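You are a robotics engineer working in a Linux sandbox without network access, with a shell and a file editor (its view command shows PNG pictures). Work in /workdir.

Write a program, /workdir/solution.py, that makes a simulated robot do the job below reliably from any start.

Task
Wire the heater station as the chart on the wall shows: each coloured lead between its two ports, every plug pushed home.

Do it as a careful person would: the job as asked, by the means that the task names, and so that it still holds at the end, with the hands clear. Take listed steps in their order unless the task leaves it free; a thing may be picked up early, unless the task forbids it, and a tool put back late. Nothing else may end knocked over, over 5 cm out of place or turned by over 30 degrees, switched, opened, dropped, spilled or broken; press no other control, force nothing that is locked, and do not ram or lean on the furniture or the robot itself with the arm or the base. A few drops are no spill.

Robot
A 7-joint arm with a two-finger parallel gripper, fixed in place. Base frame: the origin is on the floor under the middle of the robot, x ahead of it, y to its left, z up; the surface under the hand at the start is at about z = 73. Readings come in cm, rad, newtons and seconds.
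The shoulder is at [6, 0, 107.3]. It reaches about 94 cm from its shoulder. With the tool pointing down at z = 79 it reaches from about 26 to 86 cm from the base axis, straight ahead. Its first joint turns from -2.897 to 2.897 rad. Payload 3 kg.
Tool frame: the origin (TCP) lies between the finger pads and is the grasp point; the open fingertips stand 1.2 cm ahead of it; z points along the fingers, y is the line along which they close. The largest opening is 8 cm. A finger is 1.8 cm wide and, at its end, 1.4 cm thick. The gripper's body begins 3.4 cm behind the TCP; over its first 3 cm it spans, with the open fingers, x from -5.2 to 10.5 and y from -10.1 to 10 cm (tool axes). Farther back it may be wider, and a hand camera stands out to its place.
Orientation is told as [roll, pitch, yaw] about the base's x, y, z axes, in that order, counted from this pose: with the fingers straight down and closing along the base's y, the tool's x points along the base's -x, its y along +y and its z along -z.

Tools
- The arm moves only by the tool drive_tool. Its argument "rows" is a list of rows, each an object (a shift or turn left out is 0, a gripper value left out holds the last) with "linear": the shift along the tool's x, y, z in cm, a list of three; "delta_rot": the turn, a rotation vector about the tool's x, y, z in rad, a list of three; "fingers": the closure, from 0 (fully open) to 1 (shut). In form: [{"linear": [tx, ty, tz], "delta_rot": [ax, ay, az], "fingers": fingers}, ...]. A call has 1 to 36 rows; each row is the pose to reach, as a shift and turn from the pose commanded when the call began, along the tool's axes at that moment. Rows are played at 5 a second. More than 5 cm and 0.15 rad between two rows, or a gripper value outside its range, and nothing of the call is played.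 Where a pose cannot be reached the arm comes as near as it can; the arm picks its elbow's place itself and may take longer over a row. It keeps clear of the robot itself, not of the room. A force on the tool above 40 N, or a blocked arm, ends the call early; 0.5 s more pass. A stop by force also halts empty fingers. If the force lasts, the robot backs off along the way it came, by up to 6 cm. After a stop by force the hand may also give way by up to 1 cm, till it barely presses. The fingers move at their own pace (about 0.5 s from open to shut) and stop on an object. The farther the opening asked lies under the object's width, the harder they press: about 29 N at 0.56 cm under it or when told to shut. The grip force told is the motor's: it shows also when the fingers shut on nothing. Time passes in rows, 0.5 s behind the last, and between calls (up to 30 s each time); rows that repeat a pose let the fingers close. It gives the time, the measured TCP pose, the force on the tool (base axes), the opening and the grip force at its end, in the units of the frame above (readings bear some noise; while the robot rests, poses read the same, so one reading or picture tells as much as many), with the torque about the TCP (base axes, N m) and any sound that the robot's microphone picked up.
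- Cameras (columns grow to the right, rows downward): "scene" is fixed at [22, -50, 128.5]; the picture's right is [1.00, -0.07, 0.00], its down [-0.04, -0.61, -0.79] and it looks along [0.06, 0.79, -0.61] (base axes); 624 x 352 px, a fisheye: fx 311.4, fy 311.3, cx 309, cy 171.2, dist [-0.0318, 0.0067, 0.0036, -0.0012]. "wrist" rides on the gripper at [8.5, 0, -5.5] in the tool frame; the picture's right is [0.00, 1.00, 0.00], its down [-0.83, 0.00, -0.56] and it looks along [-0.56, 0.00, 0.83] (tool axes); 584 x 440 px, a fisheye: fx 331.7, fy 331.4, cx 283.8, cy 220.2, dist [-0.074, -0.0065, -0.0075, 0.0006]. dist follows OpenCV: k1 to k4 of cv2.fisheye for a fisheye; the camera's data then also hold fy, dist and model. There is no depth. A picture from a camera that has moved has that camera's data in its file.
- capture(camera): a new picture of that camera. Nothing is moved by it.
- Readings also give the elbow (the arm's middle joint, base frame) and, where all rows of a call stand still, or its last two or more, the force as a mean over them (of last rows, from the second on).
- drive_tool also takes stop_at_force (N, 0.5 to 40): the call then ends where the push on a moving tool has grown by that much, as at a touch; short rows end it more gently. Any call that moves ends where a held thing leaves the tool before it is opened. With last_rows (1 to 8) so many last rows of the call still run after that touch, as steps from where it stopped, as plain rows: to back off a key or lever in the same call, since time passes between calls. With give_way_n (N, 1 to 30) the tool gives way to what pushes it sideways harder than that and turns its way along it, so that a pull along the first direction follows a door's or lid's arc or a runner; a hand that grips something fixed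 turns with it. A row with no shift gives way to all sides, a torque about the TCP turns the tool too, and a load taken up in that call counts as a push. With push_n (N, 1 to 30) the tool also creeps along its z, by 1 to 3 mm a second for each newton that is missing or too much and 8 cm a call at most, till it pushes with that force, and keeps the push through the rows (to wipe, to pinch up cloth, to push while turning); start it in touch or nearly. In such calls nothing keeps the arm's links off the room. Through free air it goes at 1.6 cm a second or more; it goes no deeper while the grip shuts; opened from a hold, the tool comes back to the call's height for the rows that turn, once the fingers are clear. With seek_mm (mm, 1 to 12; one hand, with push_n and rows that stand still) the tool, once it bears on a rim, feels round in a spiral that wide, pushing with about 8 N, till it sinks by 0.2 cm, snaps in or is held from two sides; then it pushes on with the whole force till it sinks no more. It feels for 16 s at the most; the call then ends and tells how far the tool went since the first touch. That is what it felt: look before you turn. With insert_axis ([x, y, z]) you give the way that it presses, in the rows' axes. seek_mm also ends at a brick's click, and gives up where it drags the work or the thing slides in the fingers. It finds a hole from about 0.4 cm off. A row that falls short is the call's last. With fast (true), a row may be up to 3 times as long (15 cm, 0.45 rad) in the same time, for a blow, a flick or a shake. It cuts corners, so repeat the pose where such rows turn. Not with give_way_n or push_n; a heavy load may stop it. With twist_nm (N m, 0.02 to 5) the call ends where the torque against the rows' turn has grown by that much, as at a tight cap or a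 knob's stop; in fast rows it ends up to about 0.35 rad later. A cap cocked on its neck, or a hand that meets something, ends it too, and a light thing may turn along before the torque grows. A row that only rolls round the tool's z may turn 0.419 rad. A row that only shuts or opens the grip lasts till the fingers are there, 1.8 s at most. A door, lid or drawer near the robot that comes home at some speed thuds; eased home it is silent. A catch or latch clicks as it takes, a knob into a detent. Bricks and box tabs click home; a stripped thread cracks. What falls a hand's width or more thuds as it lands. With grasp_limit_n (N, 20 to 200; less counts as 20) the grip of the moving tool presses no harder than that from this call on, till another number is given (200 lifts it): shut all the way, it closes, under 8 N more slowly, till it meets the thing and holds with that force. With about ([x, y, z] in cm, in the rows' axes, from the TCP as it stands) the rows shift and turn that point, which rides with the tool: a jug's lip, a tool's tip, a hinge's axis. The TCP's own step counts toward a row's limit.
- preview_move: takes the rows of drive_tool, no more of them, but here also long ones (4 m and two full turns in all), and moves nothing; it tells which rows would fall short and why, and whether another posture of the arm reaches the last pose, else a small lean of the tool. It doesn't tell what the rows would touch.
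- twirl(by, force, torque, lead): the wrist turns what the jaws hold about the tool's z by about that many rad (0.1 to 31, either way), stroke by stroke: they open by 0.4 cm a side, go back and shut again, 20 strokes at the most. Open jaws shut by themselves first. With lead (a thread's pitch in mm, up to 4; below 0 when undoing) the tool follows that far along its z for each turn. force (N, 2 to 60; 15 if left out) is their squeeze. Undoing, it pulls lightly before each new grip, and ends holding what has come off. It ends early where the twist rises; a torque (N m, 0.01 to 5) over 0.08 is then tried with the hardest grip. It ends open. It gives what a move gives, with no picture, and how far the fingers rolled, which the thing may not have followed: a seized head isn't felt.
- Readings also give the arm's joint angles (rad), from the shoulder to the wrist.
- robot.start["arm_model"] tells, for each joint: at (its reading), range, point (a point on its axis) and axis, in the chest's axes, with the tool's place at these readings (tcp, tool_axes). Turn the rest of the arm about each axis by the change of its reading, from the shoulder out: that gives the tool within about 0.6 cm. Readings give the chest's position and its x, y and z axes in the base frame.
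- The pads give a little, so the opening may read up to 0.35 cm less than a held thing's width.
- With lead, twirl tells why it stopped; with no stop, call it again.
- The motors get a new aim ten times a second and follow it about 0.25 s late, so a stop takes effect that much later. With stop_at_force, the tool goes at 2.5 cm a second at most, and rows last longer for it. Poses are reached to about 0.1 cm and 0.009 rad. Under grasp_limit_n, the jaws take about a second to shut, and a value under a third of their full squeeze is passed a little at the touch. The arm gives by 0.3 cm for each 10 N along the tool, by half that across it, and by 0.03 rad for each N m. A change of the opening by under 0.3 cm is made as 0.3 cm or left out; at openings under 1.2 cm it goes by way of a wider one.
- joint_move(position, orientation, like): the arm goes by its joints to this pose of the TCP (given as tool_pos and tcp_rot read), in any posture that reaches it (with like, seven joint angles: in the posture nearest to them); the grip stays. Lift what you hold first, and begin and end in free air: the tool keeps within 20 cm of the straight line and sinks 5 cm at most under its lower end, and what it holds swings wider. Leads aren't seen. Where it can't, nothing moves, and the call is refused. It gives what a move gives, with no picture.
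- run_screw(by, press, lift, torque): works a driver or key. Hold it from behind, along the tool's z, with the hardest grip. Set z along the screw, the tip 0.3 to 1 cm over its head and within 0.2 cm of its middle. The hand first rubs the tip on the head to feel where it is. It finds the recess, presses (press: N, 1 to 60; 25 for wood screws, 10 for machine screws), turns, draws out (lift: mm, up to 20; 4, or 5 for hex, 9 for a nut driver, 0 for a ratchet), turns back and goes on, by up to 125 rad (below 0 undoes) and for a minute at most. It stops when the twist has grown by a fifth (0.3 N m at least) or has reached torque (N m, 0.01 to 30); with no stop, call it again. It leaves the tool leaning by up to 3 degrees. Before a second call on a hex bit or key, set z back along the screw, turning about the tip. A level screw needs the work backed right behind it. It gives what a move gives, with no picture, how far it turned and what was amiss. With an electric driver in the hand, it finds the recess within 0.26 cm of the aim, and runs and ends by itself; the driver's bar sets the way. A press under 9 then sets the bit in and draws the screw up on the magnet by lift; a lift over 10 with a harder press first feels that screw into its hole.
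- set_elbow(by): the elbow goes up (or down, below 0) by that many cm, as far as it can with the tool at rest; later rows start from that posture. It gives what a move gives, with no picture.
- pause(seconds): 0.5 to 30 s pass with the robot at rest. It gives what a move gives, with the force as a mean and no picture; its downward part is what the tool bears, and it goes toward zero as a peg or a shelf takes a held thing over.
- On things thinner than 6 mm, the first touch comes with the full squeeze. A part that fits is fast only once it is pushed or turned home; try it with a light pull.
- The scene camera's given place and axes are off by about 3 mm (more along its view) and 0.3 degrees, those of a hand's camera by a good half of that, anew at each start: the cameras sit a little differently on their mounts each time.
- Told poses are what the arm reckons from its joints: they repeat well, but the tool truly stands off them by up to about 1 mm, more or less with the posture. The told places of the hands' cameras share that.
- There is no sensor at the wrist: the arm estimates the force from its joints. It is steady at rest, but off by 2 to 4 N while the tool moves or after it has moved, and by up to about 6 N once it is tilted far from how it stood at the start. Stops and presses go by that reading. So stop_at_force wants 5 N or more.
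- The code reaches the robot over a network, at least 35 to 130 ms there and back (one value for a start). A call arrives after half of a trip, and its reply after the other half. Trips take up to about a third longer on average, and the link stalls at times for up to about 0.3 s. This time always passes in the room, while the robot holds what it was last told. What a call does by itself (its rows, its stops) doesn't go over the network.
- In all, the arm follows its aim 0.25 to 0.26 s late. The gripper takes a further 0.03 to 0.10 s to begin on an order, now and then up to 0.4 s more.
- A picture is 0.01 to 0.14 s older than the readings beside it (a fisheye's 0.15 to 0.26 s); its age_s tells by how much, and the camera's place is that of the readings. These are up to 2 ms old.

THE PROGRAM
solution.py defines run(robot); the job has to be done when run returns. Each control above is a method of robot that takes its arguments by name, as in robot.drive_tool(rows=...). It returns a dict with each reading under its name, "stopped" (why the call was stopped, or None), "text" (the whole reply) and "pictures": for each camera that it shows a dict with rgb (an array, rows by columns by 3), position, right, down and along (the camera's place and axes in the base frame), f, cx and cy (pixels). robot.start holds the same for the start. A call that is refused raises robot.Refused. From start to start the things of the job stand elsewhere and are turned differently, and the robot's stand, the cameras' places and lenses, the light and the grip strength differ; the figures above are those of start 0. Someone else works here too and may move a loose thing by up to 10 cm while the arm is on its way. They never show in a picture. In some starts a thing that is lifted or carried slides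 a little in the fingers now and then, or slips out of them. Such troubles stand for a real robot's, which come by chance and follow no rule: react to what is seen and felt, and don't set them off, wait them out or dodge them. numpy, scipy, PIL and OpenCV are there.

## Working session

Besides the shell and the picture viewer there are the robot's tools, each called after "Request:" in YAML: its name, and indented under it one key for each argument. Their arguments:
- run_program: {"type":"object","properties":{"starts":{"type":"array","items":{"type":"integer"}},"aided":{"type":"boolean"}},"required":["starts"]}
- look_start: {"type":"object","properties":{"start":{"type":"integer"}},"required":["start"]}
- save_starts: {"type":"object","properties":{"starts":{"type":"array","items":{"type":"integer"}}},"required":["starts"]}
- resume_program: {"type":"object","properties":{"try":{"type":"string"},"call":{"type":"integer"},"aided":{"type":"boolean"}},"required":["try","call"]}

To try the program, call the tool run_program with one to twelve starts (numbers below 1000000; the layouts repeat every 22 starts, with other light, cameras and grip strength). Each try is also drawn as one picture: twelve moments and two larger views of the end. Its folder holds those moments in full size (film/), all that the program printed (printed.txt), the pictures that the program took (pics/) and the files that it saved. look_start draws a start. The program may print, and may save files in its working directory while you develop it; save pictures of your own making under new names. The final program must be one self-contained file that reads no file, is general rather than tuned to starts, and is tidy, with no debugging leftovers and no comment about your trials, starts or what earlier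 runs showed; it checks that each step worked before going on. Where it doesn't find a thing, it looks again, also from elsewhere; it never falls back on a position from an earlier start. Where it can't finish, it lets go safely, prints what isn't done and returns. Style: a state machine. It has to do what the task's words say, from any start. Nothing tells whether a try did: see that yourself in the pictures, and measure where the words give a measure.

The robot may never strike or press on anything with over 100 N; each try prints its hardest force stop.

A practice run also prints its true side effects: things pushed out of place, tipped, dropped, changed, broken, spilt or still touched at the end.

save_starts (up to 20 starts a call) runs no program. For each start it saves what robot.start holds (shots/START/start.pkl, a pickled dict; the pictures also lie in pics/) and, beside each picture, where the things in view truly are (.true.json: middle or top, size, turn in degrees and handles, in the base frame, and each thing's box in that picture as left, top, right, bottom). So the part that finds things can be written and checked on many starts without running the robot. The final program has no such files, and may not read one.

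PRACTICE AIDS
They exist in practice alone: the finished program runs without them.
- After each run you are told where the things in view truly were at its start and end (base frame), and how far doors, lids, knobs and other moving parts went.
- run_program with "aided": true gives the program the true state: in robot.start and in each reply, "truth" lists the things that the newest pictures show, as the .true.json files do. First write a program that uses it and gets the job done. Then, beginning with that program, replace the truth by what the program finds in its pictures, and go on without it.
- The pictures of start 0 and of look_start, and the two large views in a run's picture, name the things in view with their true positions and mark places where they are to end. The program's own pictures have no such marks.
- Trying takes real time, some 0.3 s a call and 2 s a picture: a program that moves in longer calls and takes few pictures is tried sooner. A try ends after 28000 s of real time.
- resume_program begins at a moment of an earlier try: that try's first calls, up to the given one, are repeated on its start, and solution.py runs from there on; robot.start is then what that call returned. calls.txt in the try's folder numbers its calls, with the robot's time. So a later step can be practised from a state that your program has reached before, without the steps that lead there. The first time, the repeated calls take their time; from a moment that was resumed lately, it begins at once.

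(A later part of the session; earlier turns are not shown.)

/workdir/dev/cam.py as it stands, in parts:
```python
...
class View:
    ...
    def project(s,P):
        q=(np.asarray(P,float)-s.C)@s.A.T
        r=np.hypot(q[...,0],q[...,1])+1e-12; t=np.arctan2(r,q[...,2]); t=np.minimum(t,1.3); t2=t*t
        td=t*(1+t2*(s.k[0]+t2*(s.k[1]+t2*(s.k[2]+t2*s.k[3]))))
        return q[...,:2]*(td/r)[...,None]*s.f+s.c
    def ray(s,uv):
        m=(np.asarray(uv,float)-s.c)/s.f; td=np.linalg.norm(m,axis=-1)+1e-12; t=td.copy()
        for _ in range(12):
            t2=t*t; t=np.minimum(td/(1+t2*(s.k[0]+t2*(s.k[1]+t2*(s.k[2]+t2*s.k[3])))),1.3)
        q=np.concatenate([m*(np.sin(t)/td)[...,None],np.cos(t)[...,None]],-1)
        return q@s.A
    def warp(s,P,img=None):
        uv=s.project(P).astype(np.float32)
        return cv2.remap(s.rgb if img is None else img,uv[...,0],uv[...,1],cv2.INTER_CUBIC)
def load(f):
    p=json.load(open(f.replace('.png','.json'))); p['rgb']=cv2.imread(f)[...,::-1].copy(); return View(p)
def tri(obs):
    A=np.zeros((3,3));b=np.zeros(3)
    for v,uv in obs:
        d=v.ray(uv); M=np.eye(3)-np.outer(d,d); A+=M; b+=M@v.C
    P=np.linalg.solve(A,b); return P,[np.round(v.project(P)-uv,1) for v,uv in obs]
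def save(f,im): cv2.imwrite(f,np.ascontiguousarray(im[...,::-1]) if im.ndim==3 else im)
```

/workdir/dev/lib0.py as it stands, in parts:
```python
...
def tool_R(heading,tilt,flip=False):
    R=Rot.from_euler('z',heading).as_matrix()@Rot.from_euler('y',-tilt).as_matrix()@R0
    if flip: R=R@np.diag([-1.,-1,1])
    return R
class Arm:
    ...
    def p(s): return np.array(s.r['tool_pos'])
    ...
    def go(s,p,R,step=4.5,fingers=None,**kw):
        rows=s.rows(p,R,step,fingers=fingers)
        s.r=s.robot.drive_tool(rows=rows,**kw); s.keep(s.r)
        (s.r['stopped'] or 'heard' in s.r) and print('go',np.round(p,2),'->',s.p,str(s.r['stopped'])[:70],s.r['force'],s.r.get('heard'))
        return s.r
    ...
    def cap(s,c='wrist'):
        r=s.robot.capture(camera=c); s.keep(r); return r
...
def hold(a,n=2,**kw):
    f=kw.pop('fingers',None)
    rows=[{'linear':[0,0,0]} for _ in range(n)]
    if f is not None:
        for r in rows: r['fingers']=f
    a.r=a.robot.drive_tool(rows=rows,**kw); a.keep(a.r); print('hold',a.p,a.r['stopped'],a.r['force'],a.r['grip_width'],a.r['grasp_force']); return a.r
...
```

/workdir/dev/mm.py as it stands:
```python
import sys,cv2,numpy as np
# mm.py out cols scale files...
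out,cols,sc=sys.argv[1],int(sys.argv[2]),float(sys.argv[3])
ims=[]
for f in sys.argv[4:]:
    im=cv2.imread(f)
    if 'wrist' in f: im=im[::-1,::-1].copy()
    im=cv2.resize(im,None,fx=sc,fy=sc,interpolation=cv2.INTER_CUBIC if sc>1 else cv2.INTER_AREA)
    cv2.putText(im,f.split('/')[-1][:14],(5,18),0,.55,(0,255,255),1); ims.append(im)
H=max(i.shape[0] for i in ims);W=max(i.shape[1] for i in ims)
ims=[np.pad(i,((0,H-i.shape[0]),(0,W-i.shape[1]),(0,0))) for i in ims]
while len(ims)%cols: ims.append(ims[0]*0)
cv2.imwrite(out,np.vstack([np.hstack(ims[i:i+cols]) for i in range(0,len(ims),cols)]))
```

View /workdir/dev/b.png

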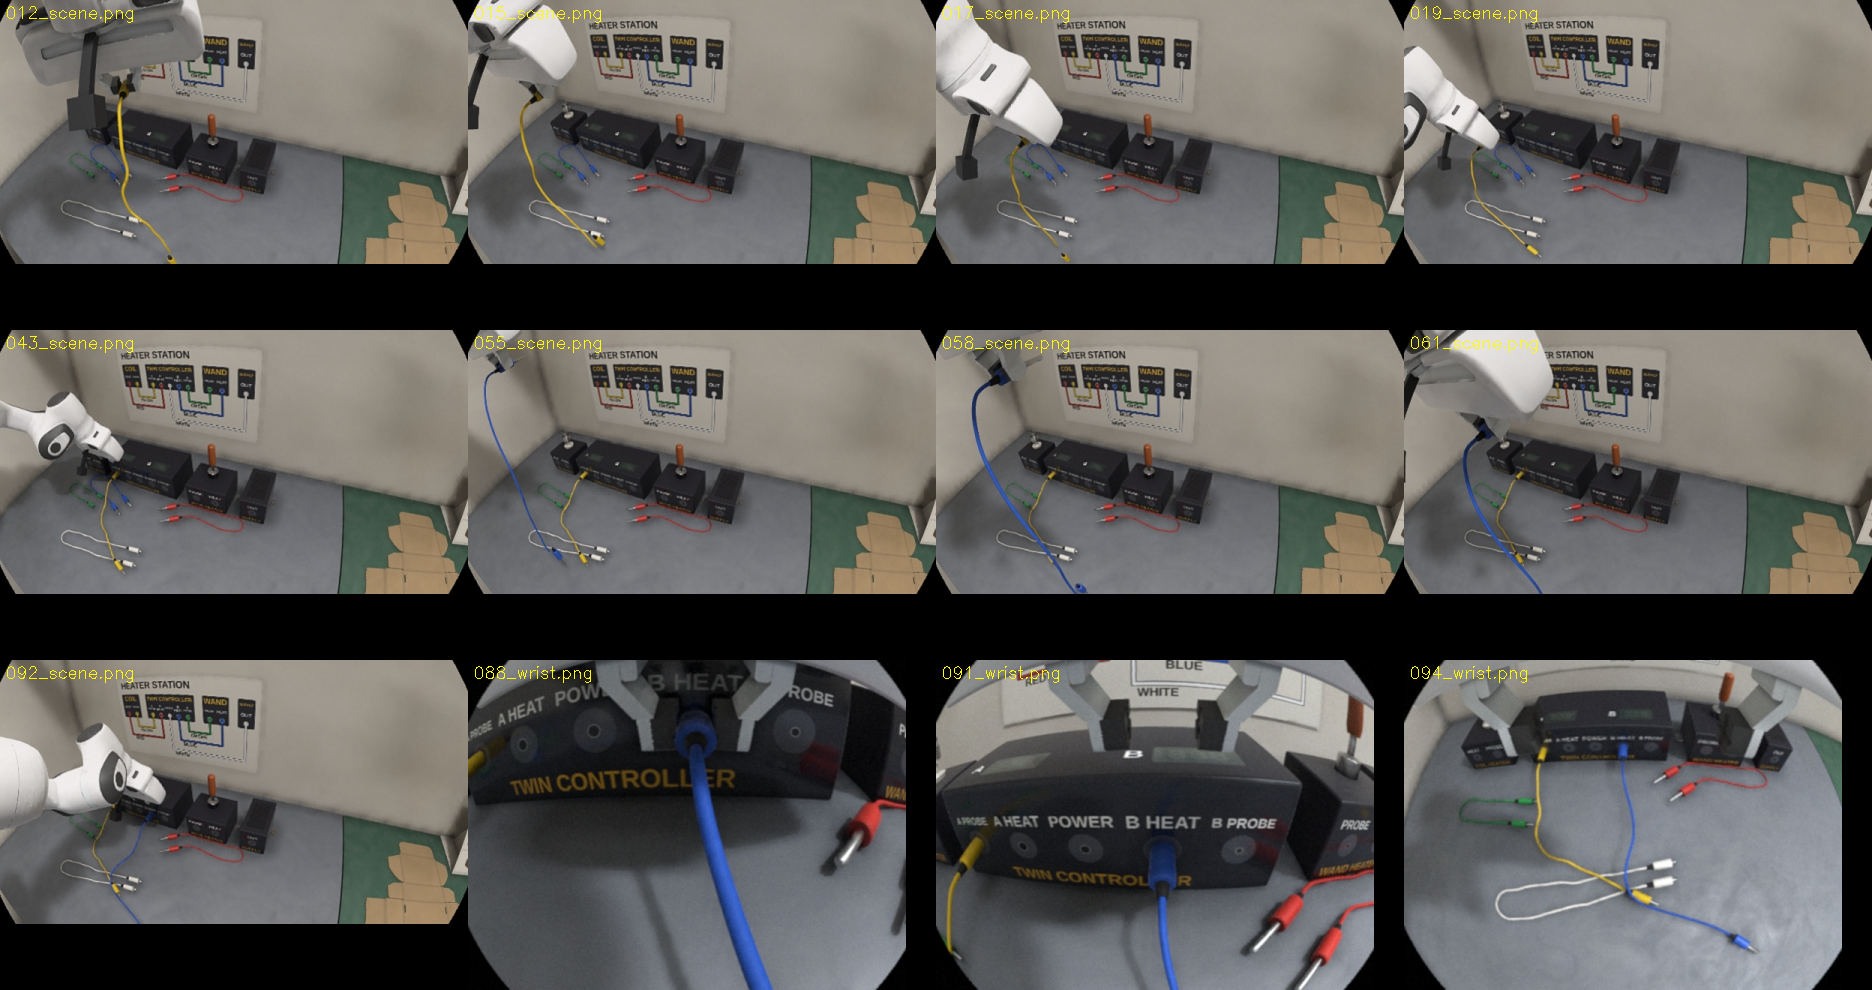

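```bash
cd /workdir/dev; ls ../runs/008_start2/pics | grep wrist.png | tr '\n' ' '; cat > t4.py <<'E'
from cam import *
import glob
fs=['../runs/007_start2/pics/%03d_wrist.png'%n for n in (8,10,15,17,37,42,44)]+sorted(glob.glob('../runs/008_start2/pics/*wrist.png'))
fs=fs[:7]+[fs[i] for i in (11,12,13)]
out=[]
for f in fs:
    v=load(f); im=v.rgb[::-1,::-1][50:145,255:350]
    im=(255*(im/255.)**0.7).astype(np.uint8)
    out.append(cv2.resize(im,None,fx=4,fy=4,interpolation=cv2.INTER_CUBIC))
top=np.vstack([np.hstack(out[:5]),np.hstack(out[5:])])
# fingers, rectified on the plane x_tool=0.9
from scipy.spatial.transform import Rotation as Rot
o=[]
for s in (0,4,13,16):
    d=pickle.load(open(f'../shots/{s}/start.pkl','rb')); v=View(d['pictures']['wrist'])
    R=Rot.from_euler('xyz',d['tcp_rot']).as_matrix()@np.diag([-1.,1,-1])
    z,y=np.meshgrid(np.arange(-2.5,2,0.01),np.arange(8,3.25,-0.01),indexing='ij')
    P=np.stack([np.full_like(y,0.9),y,z],-1)@R.T+d['tool_pos']
    im=v.warp(P).copy(); im[::50,:6]=(255,0,0); im[:6,::50]=(255,0,0); o.append(im[:,:475])
    print(np.round((v.C-d['tool_pos'])@R,3), np.round(v.A@R,4).tolist())
save('a.png',np.vstack([top,np.hstack(o)]))
E
python3 t4.py
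```

```text
000_wrist.png 008_wrist.png 023_wrist.png 038_wrist.png 042_wrist.png 051_wrist.png 066_wrist.png 088_wrist.png 091_wrist.png 094_wrist.png [ 8.51  0.05 -5.43] [[0.0021, 1.0, 0.0], [-0.8268, 0.0016, -0.5624], [-0.5624, 0.0012, 0.8268]]
[ 8.541  0.025 -5.453] [[0.0004, 1.0, -0.0001], [-0.8261, 0.0004, -0.5636], [-0.5636, 0.0003, 0.8261]]
[ 8.485 -0.05  -5.448] [[0.0, 1.0, 0.0005], [-0.8272, 0.0003, -0.5621], [-0.5621, -0.0005, 0.8272]]
[ 8.52 -0.03 -5.44] [[0.0009, 1.0, 0.0014], [-0.8266, 0.0016, -0.5629], [-0.5629, -0.0007, 0.8266]]
```

View /workdir/dev/a.png

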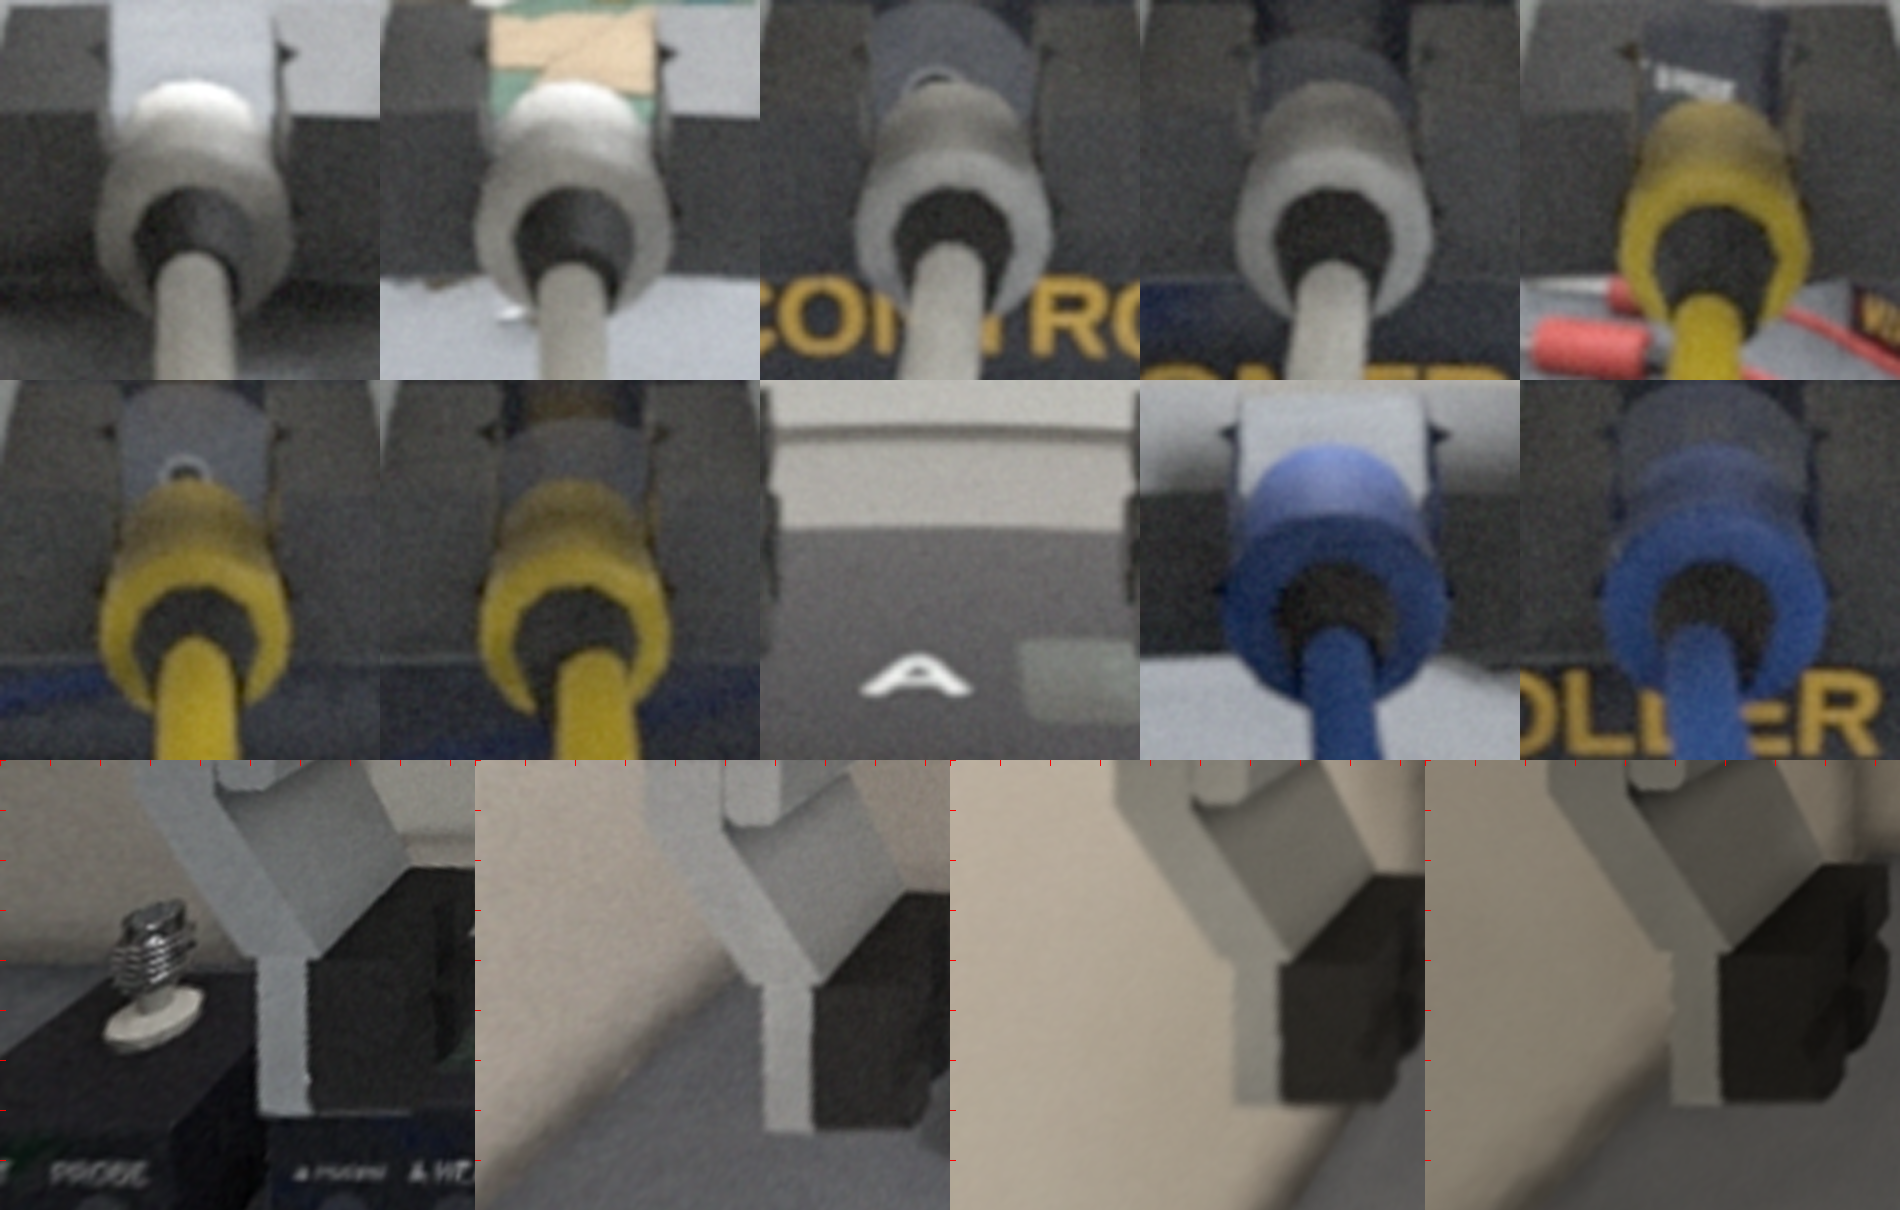

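```bash
cd /workdir; cat dev/lib0.py > solution.py; cat >> solution.py <<'E'
def run(robot):
    a=Arm(robot); d=np.radians
    def pinch(c,h,z,to,t=20,op=0.6):
        u=np.array([np.cos(h),np.sin(h),0]); R=tool_R(h,d(t)); p=np.array([c[0],c[1],z])+0.2*u
        a.go(p+[-2,0,10],R,fingers=op)
        a.go(p+[0,0,1.5],R,step=3); a.go(p+[0,0,0.4],R,step=1); a.go(p,R,step=0.1);  a.cap()
        hold(a,4,fingers=1)
        a.go(p+[-2,0,6],R,step=2); hold(a,1); a.cap()
        a.go([to[0],to[1],79],R,step=2.5); hold(a,1);  a.go([to[0],to[1],76],R,step=2.5); hold(a,2,fingers=0.5)
        a.go([to[0]+8,to[1],100],tool_R(0,0),fingers=0); a.cap()
    pinch((74.0,-23),d(-22),74.5,(45,-20))
    pinch((67.1,43.2),d(-46),74.56,(50,35))
    pinch((63.4,-34.5),d(60),74.52,(50,-40),op=0.5)
    a.save()
E
```

```text
(no output)
```

Request:
run_program:
  starts: [0]

```text
start 0: the program ran to its end; ended at 53 s after 45 calls; force stops 0; side effects: none; picture: runs/009_start0/film.png
truly, at the start (base frame, cm): red lead middle [76.4, -14.3, 73.3]; red plug middle [73.3, -0.9, 73.8], turned -3.0 degrees; red plug middle [78.1, -0.5, 73.8], turned -155.0 degrees; yellow lead middle [61.3, -36.3, 73.3]; yellow plug middle [59.1, -26.0, 73.6], turned -64.0 degrees; yellow plug middle [63.9, -26.1, 73.6], turned -154.0 degrees; blue lead middle [71.2, 23.2, 73.3]; blue plug middle [74.0, 9.7, 73.8], turned -127.0 degrees; blue plug middle [78.4, 11.5, 73.8], turned 17.0 degrees; green lead middle [63.4, 45.3, 73.3]; green plug middle [67.8, 35.7, 73.6], turned -100.0 degrees; green plug middle [71.6, 38.7, 73.6], turned -107.0 degrees; white lead middle [48.9, 0.4, 73.3]; white plug middle [54.1, -14.5, 73.7], turned -134.0 degrees; white plug middle [58.3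, -12.3, 73.7], turned 20.0 degrees
truly, at the end (base frame, cm): red lead middle [52.5, -15.8, 73.4]; red plug middle [57.4, -5.7, 73.8], turned 72.0 degrees; red plug middle [66.3, -7.4, 73.8], turned -113.0 degrees; yellow lead middle [51.5, -41.5, 73.4]; yellow plug middle [54.4, -31.0, 73.9], turned 73.0 degrees; yellow plug middle [55.5, -33.5, 73.7], turned 146.0 degrees; blue lead middle [71.2, 23.2, 73.3]; blue plug middle [74.0, 9.7, 73.8], turned -127.0 degrees; blue plug middle [78.4, 11.5, 73.8], turned 17.0 degrees; green lead middle [52.0, 40.1, 73.6]; white lead middle [48.6, 0.5, 73.3]; white plug middle [54.1, -14.5, 73.7], turned -152.0 degrees; white plug middle [55.3, -13.1, 73.7], turned -165.0 degrees; brown mailer left inner wall middle [66.7, -71.1, 73.1], turned to 0.0 degrees (shut 90.0, open 0.0); brown mailer left wall top middle [66.7, -74.5, 73.1], turned to 0.0 degrees (shut 90.0, open 0.0)
truly, parts that move: brown mailer left inner wall turns from 90 (shut) to 0 (open) degrees: 0 at the start, 0 to 0 on the way, 0 at the end; brown mailer left wall top turns from 90 (shut) to 0 (open) degrees: 0 at the start, 0 to 0 on the way, 0 at the end
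hold [ 74.2  -23.08  74.55] None [-0.5, 0.9, -0.3] 0.28 29.3
hold [ 72.19 -23.06  80.51] None [0.9, -0.2, 0.6] 0.28 28.8
hold [ 44.99 -19.99  78.97] None [1.4, 0.6, 1.1] 0.28 28.9
hold [ 45.07 -20.06  75.95] None [-0.5, 0.0, 1.6] 3.98 0.0
hold [67.25 43.06 74.5 ] None [0.3, 0.5, 0.4] 0.3 29.0
hold [65.18 42.98 80.51] None [0.5, 0.3, -0.3] 0.3 29.1
hold [50.03 35.09 79.04] None [1.6, 0.5, 0.7] 0.3 29.2
hold [49.98 34.97 76.01] None [1.3, 0.6, 1.6] 4.0 0.0
hold [ 63.52 -34.31  74.52] None [1.3, 1.3, 1.7] 0.23 28.8
hold [ 61.51 -34.28  80.44] None [0.9, 1.1, 0.2] 0.2 28.9
hold [ 50.05 -40.07  79.11] None [0.9, 1.3, -0.3] 0.2 29.3
hold [ 49.96 -40.06  76.  ] None [0.2, 1.6, -0.2] 4.0 0.0
```

```bash
cd /workdir; R=$(ls -d runs/* | tail -1);  python3 dev/mm.py dev/b.png 3 0.75 $(ls $R/pics/*wrist.png | tail -9); cd dev; cat > t5.py <<'E'
from cam import *
from scipy.spatial.transform import Rotation as Rot
log=pickle.load(open('../runs/007_start2/log.pkl','rb'))
last=None;n=0
for r in log:
    if 'tool_pos' in r: last=r
    elif 'wrist' in r['pictures'] and n<8:
        v=View(r['pictures']['wrist']); R=Rot.from_euler('xyz',last['tcp_rot']).as_matrix()@np.diag([-1.,1,-1]); n+=1
        print(np.round((v.C-last['tool_pos'])@R,3), np.round(v.A@R,4)[[0,2]].tolist(), r['pictures']['wrist']['age_s'])
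E
python3 t5.py
```

```text
[ 8.524 -0.013 -5.465] [[0.0024, 1.0001, 0.0008], [-0.5618, 0.0006, 0.8274]] 0.235
[ 8.469  0.02  -5.456] [[-0.0005, 1.0, 0.0022], [-0.5615, -0.0021, 0.8276]] 0.235
[ 8.513  0.018 -5.439] [[0.0004, 0.9999, 0.0016], [-0.5623, -0.0011, 0.8269]] 0.23
[ 8.491e+00  6.000e-03 -5.442e+00] [[0.0009, 1.0, 0.0021], [-0.5612, -0.0012, 0.8278]] 0.226
[ 8.466 -0.032 -5.454] [[-0.0011, 1.0, -0.0002], [-0.5611, -0.0004, 0.8278]] 0.232
[ 8.53  -0.041 -5.466] [[-0.0009, 1.0, -0.0003], [-0.5618, -0.0002, 0.8274]] 0.227
[ 8.515 -0.023 -5.449] [[-0.0008, 1.0, 0.0002], [-0.5609, -0.0005, 0.8279]] 0.252
[ 8.515 -0.013 -5.449] [[-0.0008, 1.0, 0.0002], [-0.5608, -0.0005, 0.8278]] 0.237
```

View /workdir/dev/b.png

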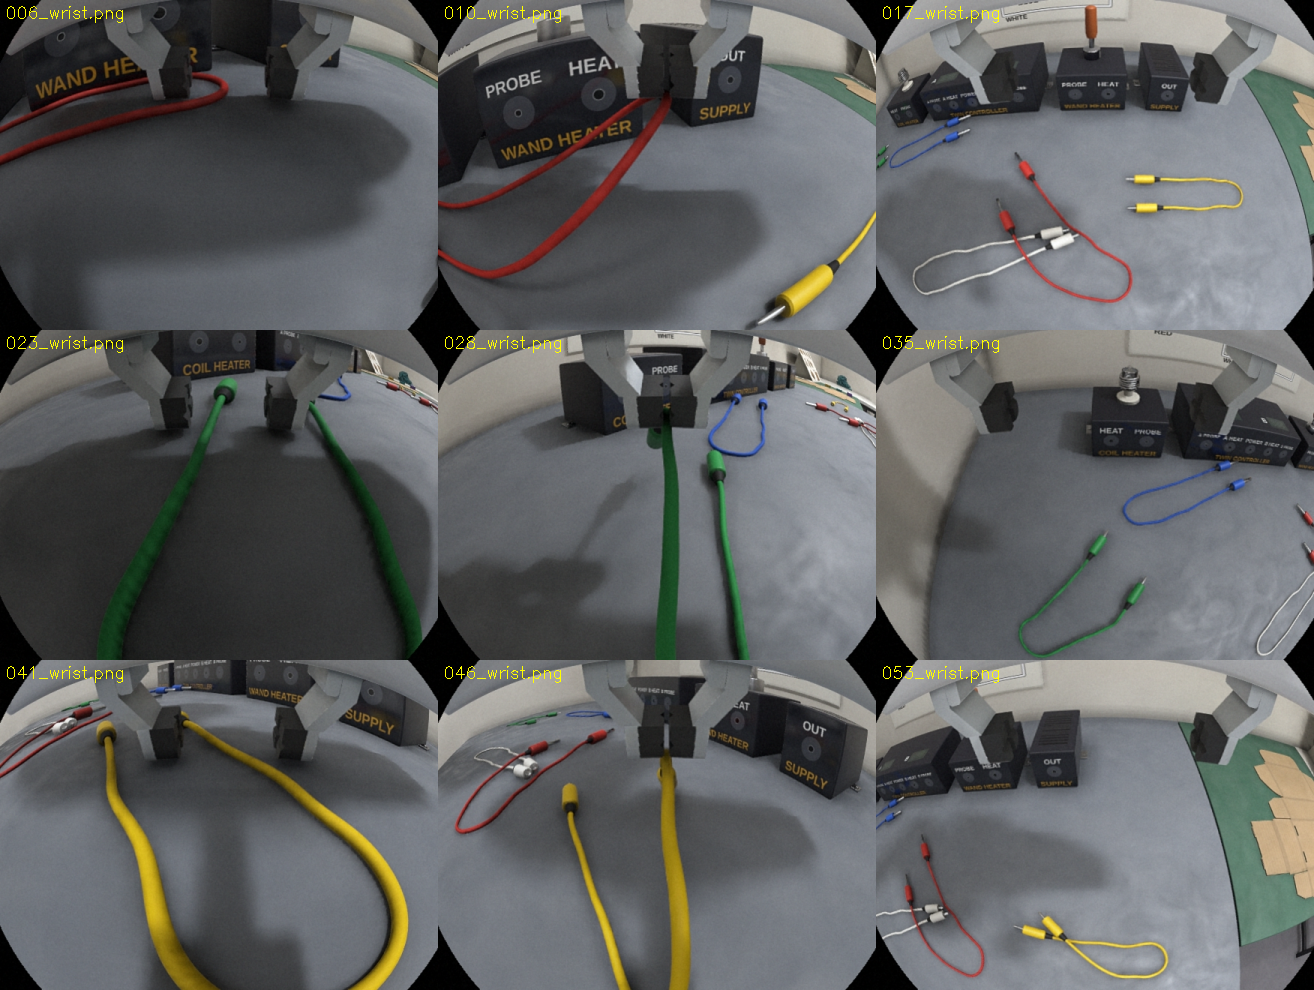

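```bash
cd /workdir/dev; cat > t6.py <<'E'
from cam import *
from scipy.spatial.transform import Rotation as Rot
from scipy.ndimage import map_coordinates as mc
np.set_printoptions(suppress=True,precision=3,linewidth=150)
S={}
E=[]
for s in range(22):
    d=pickle.load(open(f'../shots/{s}/start.pkl','rb')); v=View(d['pictures']['wrist'])
    x,y=np.meshgrid(np.arange(40,70,1.),np.arange(-15,15,1.)+v.C[1]*.7)
    ref=np.median(v.warp(np.stack([x,y,x*0+73],-1)).reshape(-1,3),0)
    S.setdefault('table',[]).append(ref)
    for t in json.load(open(f'../shots/{s}/pics/000_wrist.true.json'))['things']:
        if 'plug' in t['name']:
            uv=v.project(t['centre'])
            if np.linalg.norm(uv-v.c)<200 and uv[1]<290:
                u,w=np.round(uv).astype(int); p=v.rgb[w-4:w+5,u-6:u+7].reshape(-1,3)/ref
                k=p.std(1) if t['name'][0]!='w' else p.mean(1)
                S.setdefault(t['name'],[]).append(np.median(p[np.argsort(-k)[:15]],0))
    # finger edges
    R=np.array([[-.8272,0,-.5620],[0,1,0],[-.5620,0,.8272]])[[1,0,2]]
    z,y=np.meshgrid(np.arange(-2.0,1.6,0.01),np.arange(3.5,6,0.01),indexing='ij')
    row=[]
    for sg in (1,-1):
        P=(np.stack([np.full_like(y,0.9),sg*y,z],-1)-[8.5,0,-5.45])@R.T@v.A+v.C
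        g=cv2.GaussianBlur(v.warp(P).astype(np.float32).mean(-1),(0,0),2)
        gy=np.gradient(g,axis=1)
        k=np.argmax(gy[210:280].mean(0)); y0=y[0,k]
        # diagonal
        ys=[y0-o for o in (0.3,0.45,0.6,0.75)]
        zs=[z[np.argmin(np.gradient(g[:,int((yy-3.5)*100)])[40:190])+40,0] for yy in ys]
        row+=[y0]+zs
    E.append(row)
for k,v in S.items():
    v=np.array(v); c=v/v.sum(1,keepdims=True); print(k,len(v),v.mean(0),v.min(0),v.max(0),'chroma',c.mean(0),c.std(0))
E=np.array(E); print(E[:8]); print(np.median(E,0),E.mean(0),E.std(0))
print('y',((E[:,0]-E[:,5])/2).std(),'scale',((E[:,0]+E[:,5])/2).std(),'roll',(E[:,2]-E[:,7]).std())
E
python3 t6.py; P=../runs; python3 mm.py a.png 4 0.8 $P/006_start{0,4}/pics/{009,010,011,012,013,014,015,016}_wrist.png 2>/dev/null || ls $P/006_start0/pics
```

```text
table 22 [115.727 118.614 124.727] [91. 94. 96.] [138. 142. 150.] chroma [0.323 0.33  0.347] [0.012 0.003 0.012]
red plug 25 [1.665 0.656 0.598] [1.456 0.51  0.45 ] [1.879 0.803 0.746] chroma [0.572 0.224 0.204] [0.024 0.011 0.013]
yellow plug 28 [1.989 1.66  0.508] [1.746 1.478 0.364] [2.209 1.862 0.68 ] chroma [0.479 0.4   0.122] [0.008 0.006 0.013]
blue plug 26 [0.527 0.798 1.465] [0.379 0.676 1.3  ] [0.724 0.976 1.635] chroma [0.188 0.286 0.527] [0.017 0.004 0.02 ]
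white plug 37 [2.018 1.954 1.813] [1.562 1.509 1.376] [2.303 2.171 2.016] chroma [0.349 0.338 0.313] [0.005 0.002 0.005]
green plug 18 [0.519 1.165 0.628] [0.311 0.784 0.388] [0.722 1.33  0.809] chroma [0.223 0.506 0.271] [0.014 0.019 0.006]
[[ 4.85 -0.75 -0.9  -1.05 -1.19  5.18 -0.73 -0.88 -1.02 -1.16]
 [ 4.89 -0.62 -0.77 -0.93 -1.09  5.05 -0.59 -0.75 -0.9  -1.06]
 [ 4.72 -1.14 -1.28 -1.43 -1.56  4.93 -1.1  -1.24 -1.39 -1.52]
 [ 4.72 -0.88 -1.03 -1.18 -1.35  4.78 -0.84 -0.98 -1.15 -1.31]
 [ 4.59 -0.5  -0.66 -0.84 -1.    4.93 -0.49 -0.61 -0.78 -0.94]
 [ 4.87 -0.52 -0.68 -0.84 -1.    4.85 -0.5  -0.67 -0.84 -0.97]
 [ 5.35 -0.87 -1.01 -1.14 -1.28  4.97 -0.85 -0.98 -1.15 -1.29]
 [ 5.05 -0.72 -0.88 -1.03 -1.18  5.17 -0.75 -0.89 -1.04 -1.19]]
[ 4.92  -0.71  -0.865 -1.01  -1.175  4.95  -0.71  -0.865 -1.015 -1.16 ] [ 4.933 -0.723 -0.876 -1.028 -1.18   4.956 -0.714 -0.866 -1.022 -1.168] [0.185 0.162 0.155 0.15  0.142 0.166 0.162 0.159 0.157 0.154]
y 0.12775638619996785 scale 0.12111141649989463 roll 0.027633971188310322
000_scene.json
000_scene.png
000_wrist.json
000_wrist.png
002_wrist.json
002_wrist.png
004_wrist.json
004_wrist.png
007_wrist.json
007_wrist.png
009_wrist.json
009_wrist.png
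011_wrist.json
011_wrist.png
014_wrist.json
014_wrist.png
016_wrist.json
016_wrist.png
```

```bash
cd /workdir/dev; cat > t7.py <<'E'
from cam import *
out=[]
for s,y0 in ((0,7),(1,-2),(4,-9),(5,-9)):
    v=load(f'../runs/006_start{s}/pics/009_wrist.png')
    y,z=np.meshgrid(np.arange(35,-35,-0.1)+y0,np.arange(120,80,-0.1))
    out.append(v.warp(np.stack([np.full_like(y,98),y,z],-1))); print(v.C,v.A[2])
save('a.png',np.vstack([np.hstack(out[:2]),np.hstack(out[2:])]))
v=load('../runs/006_start0/pics/009_wrist.png');w=load('../runs/006_start0/pics/000_wrist.png')
# table edges in start 2
v=load('../shots/2/pics/000_wrist.png')
for uv in ((290,15),(38,68),(60,205),(95,335),(500,45)):
    d=v.ray(np.array(uv,float)); print(uv,v.C+d*(73-v.C[2])/d[2])
v=load('../runs/004_start2/pics/005_wrist.png'); w=load('../runs/004_start2/pics/010_wrist.png')
print(tri([(v,np.array([583-394,439-302.])),(w,np.array([583-(1572-1168),439-45.]))]))
E
python3 t7.py
```

```text
[57.98  4.96 99.82] [ 0.9822 -0.0018 -0.1882]
[58.04  4.93 99.78] [ 0.982   0.0036 -0.1889]
[58.01  5.05 99.77] [ 0.982  -0.0045 -0.1889]
[58.08  5.03 99.72] [ 0.9824  0.0015 -0.1868]
(290, 15) [ 24.97129767 -32.77817776  73.        ]
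(38, 68) [ 25.35988822 -69.54030326  73.        ]
(60, 205) [ 49.30288413 -70.94321703  73.        ]
(95, 335) [ 86.22035932 -79.56855144  73.        ]
(500, 45) [23.7906115  -4.18922643 73.        ]
(array([105.8157464 ,  -8.65401721,  85.34470682]), [array([-0.5,  0.2]), array([ 0.5, -0.1])])
```

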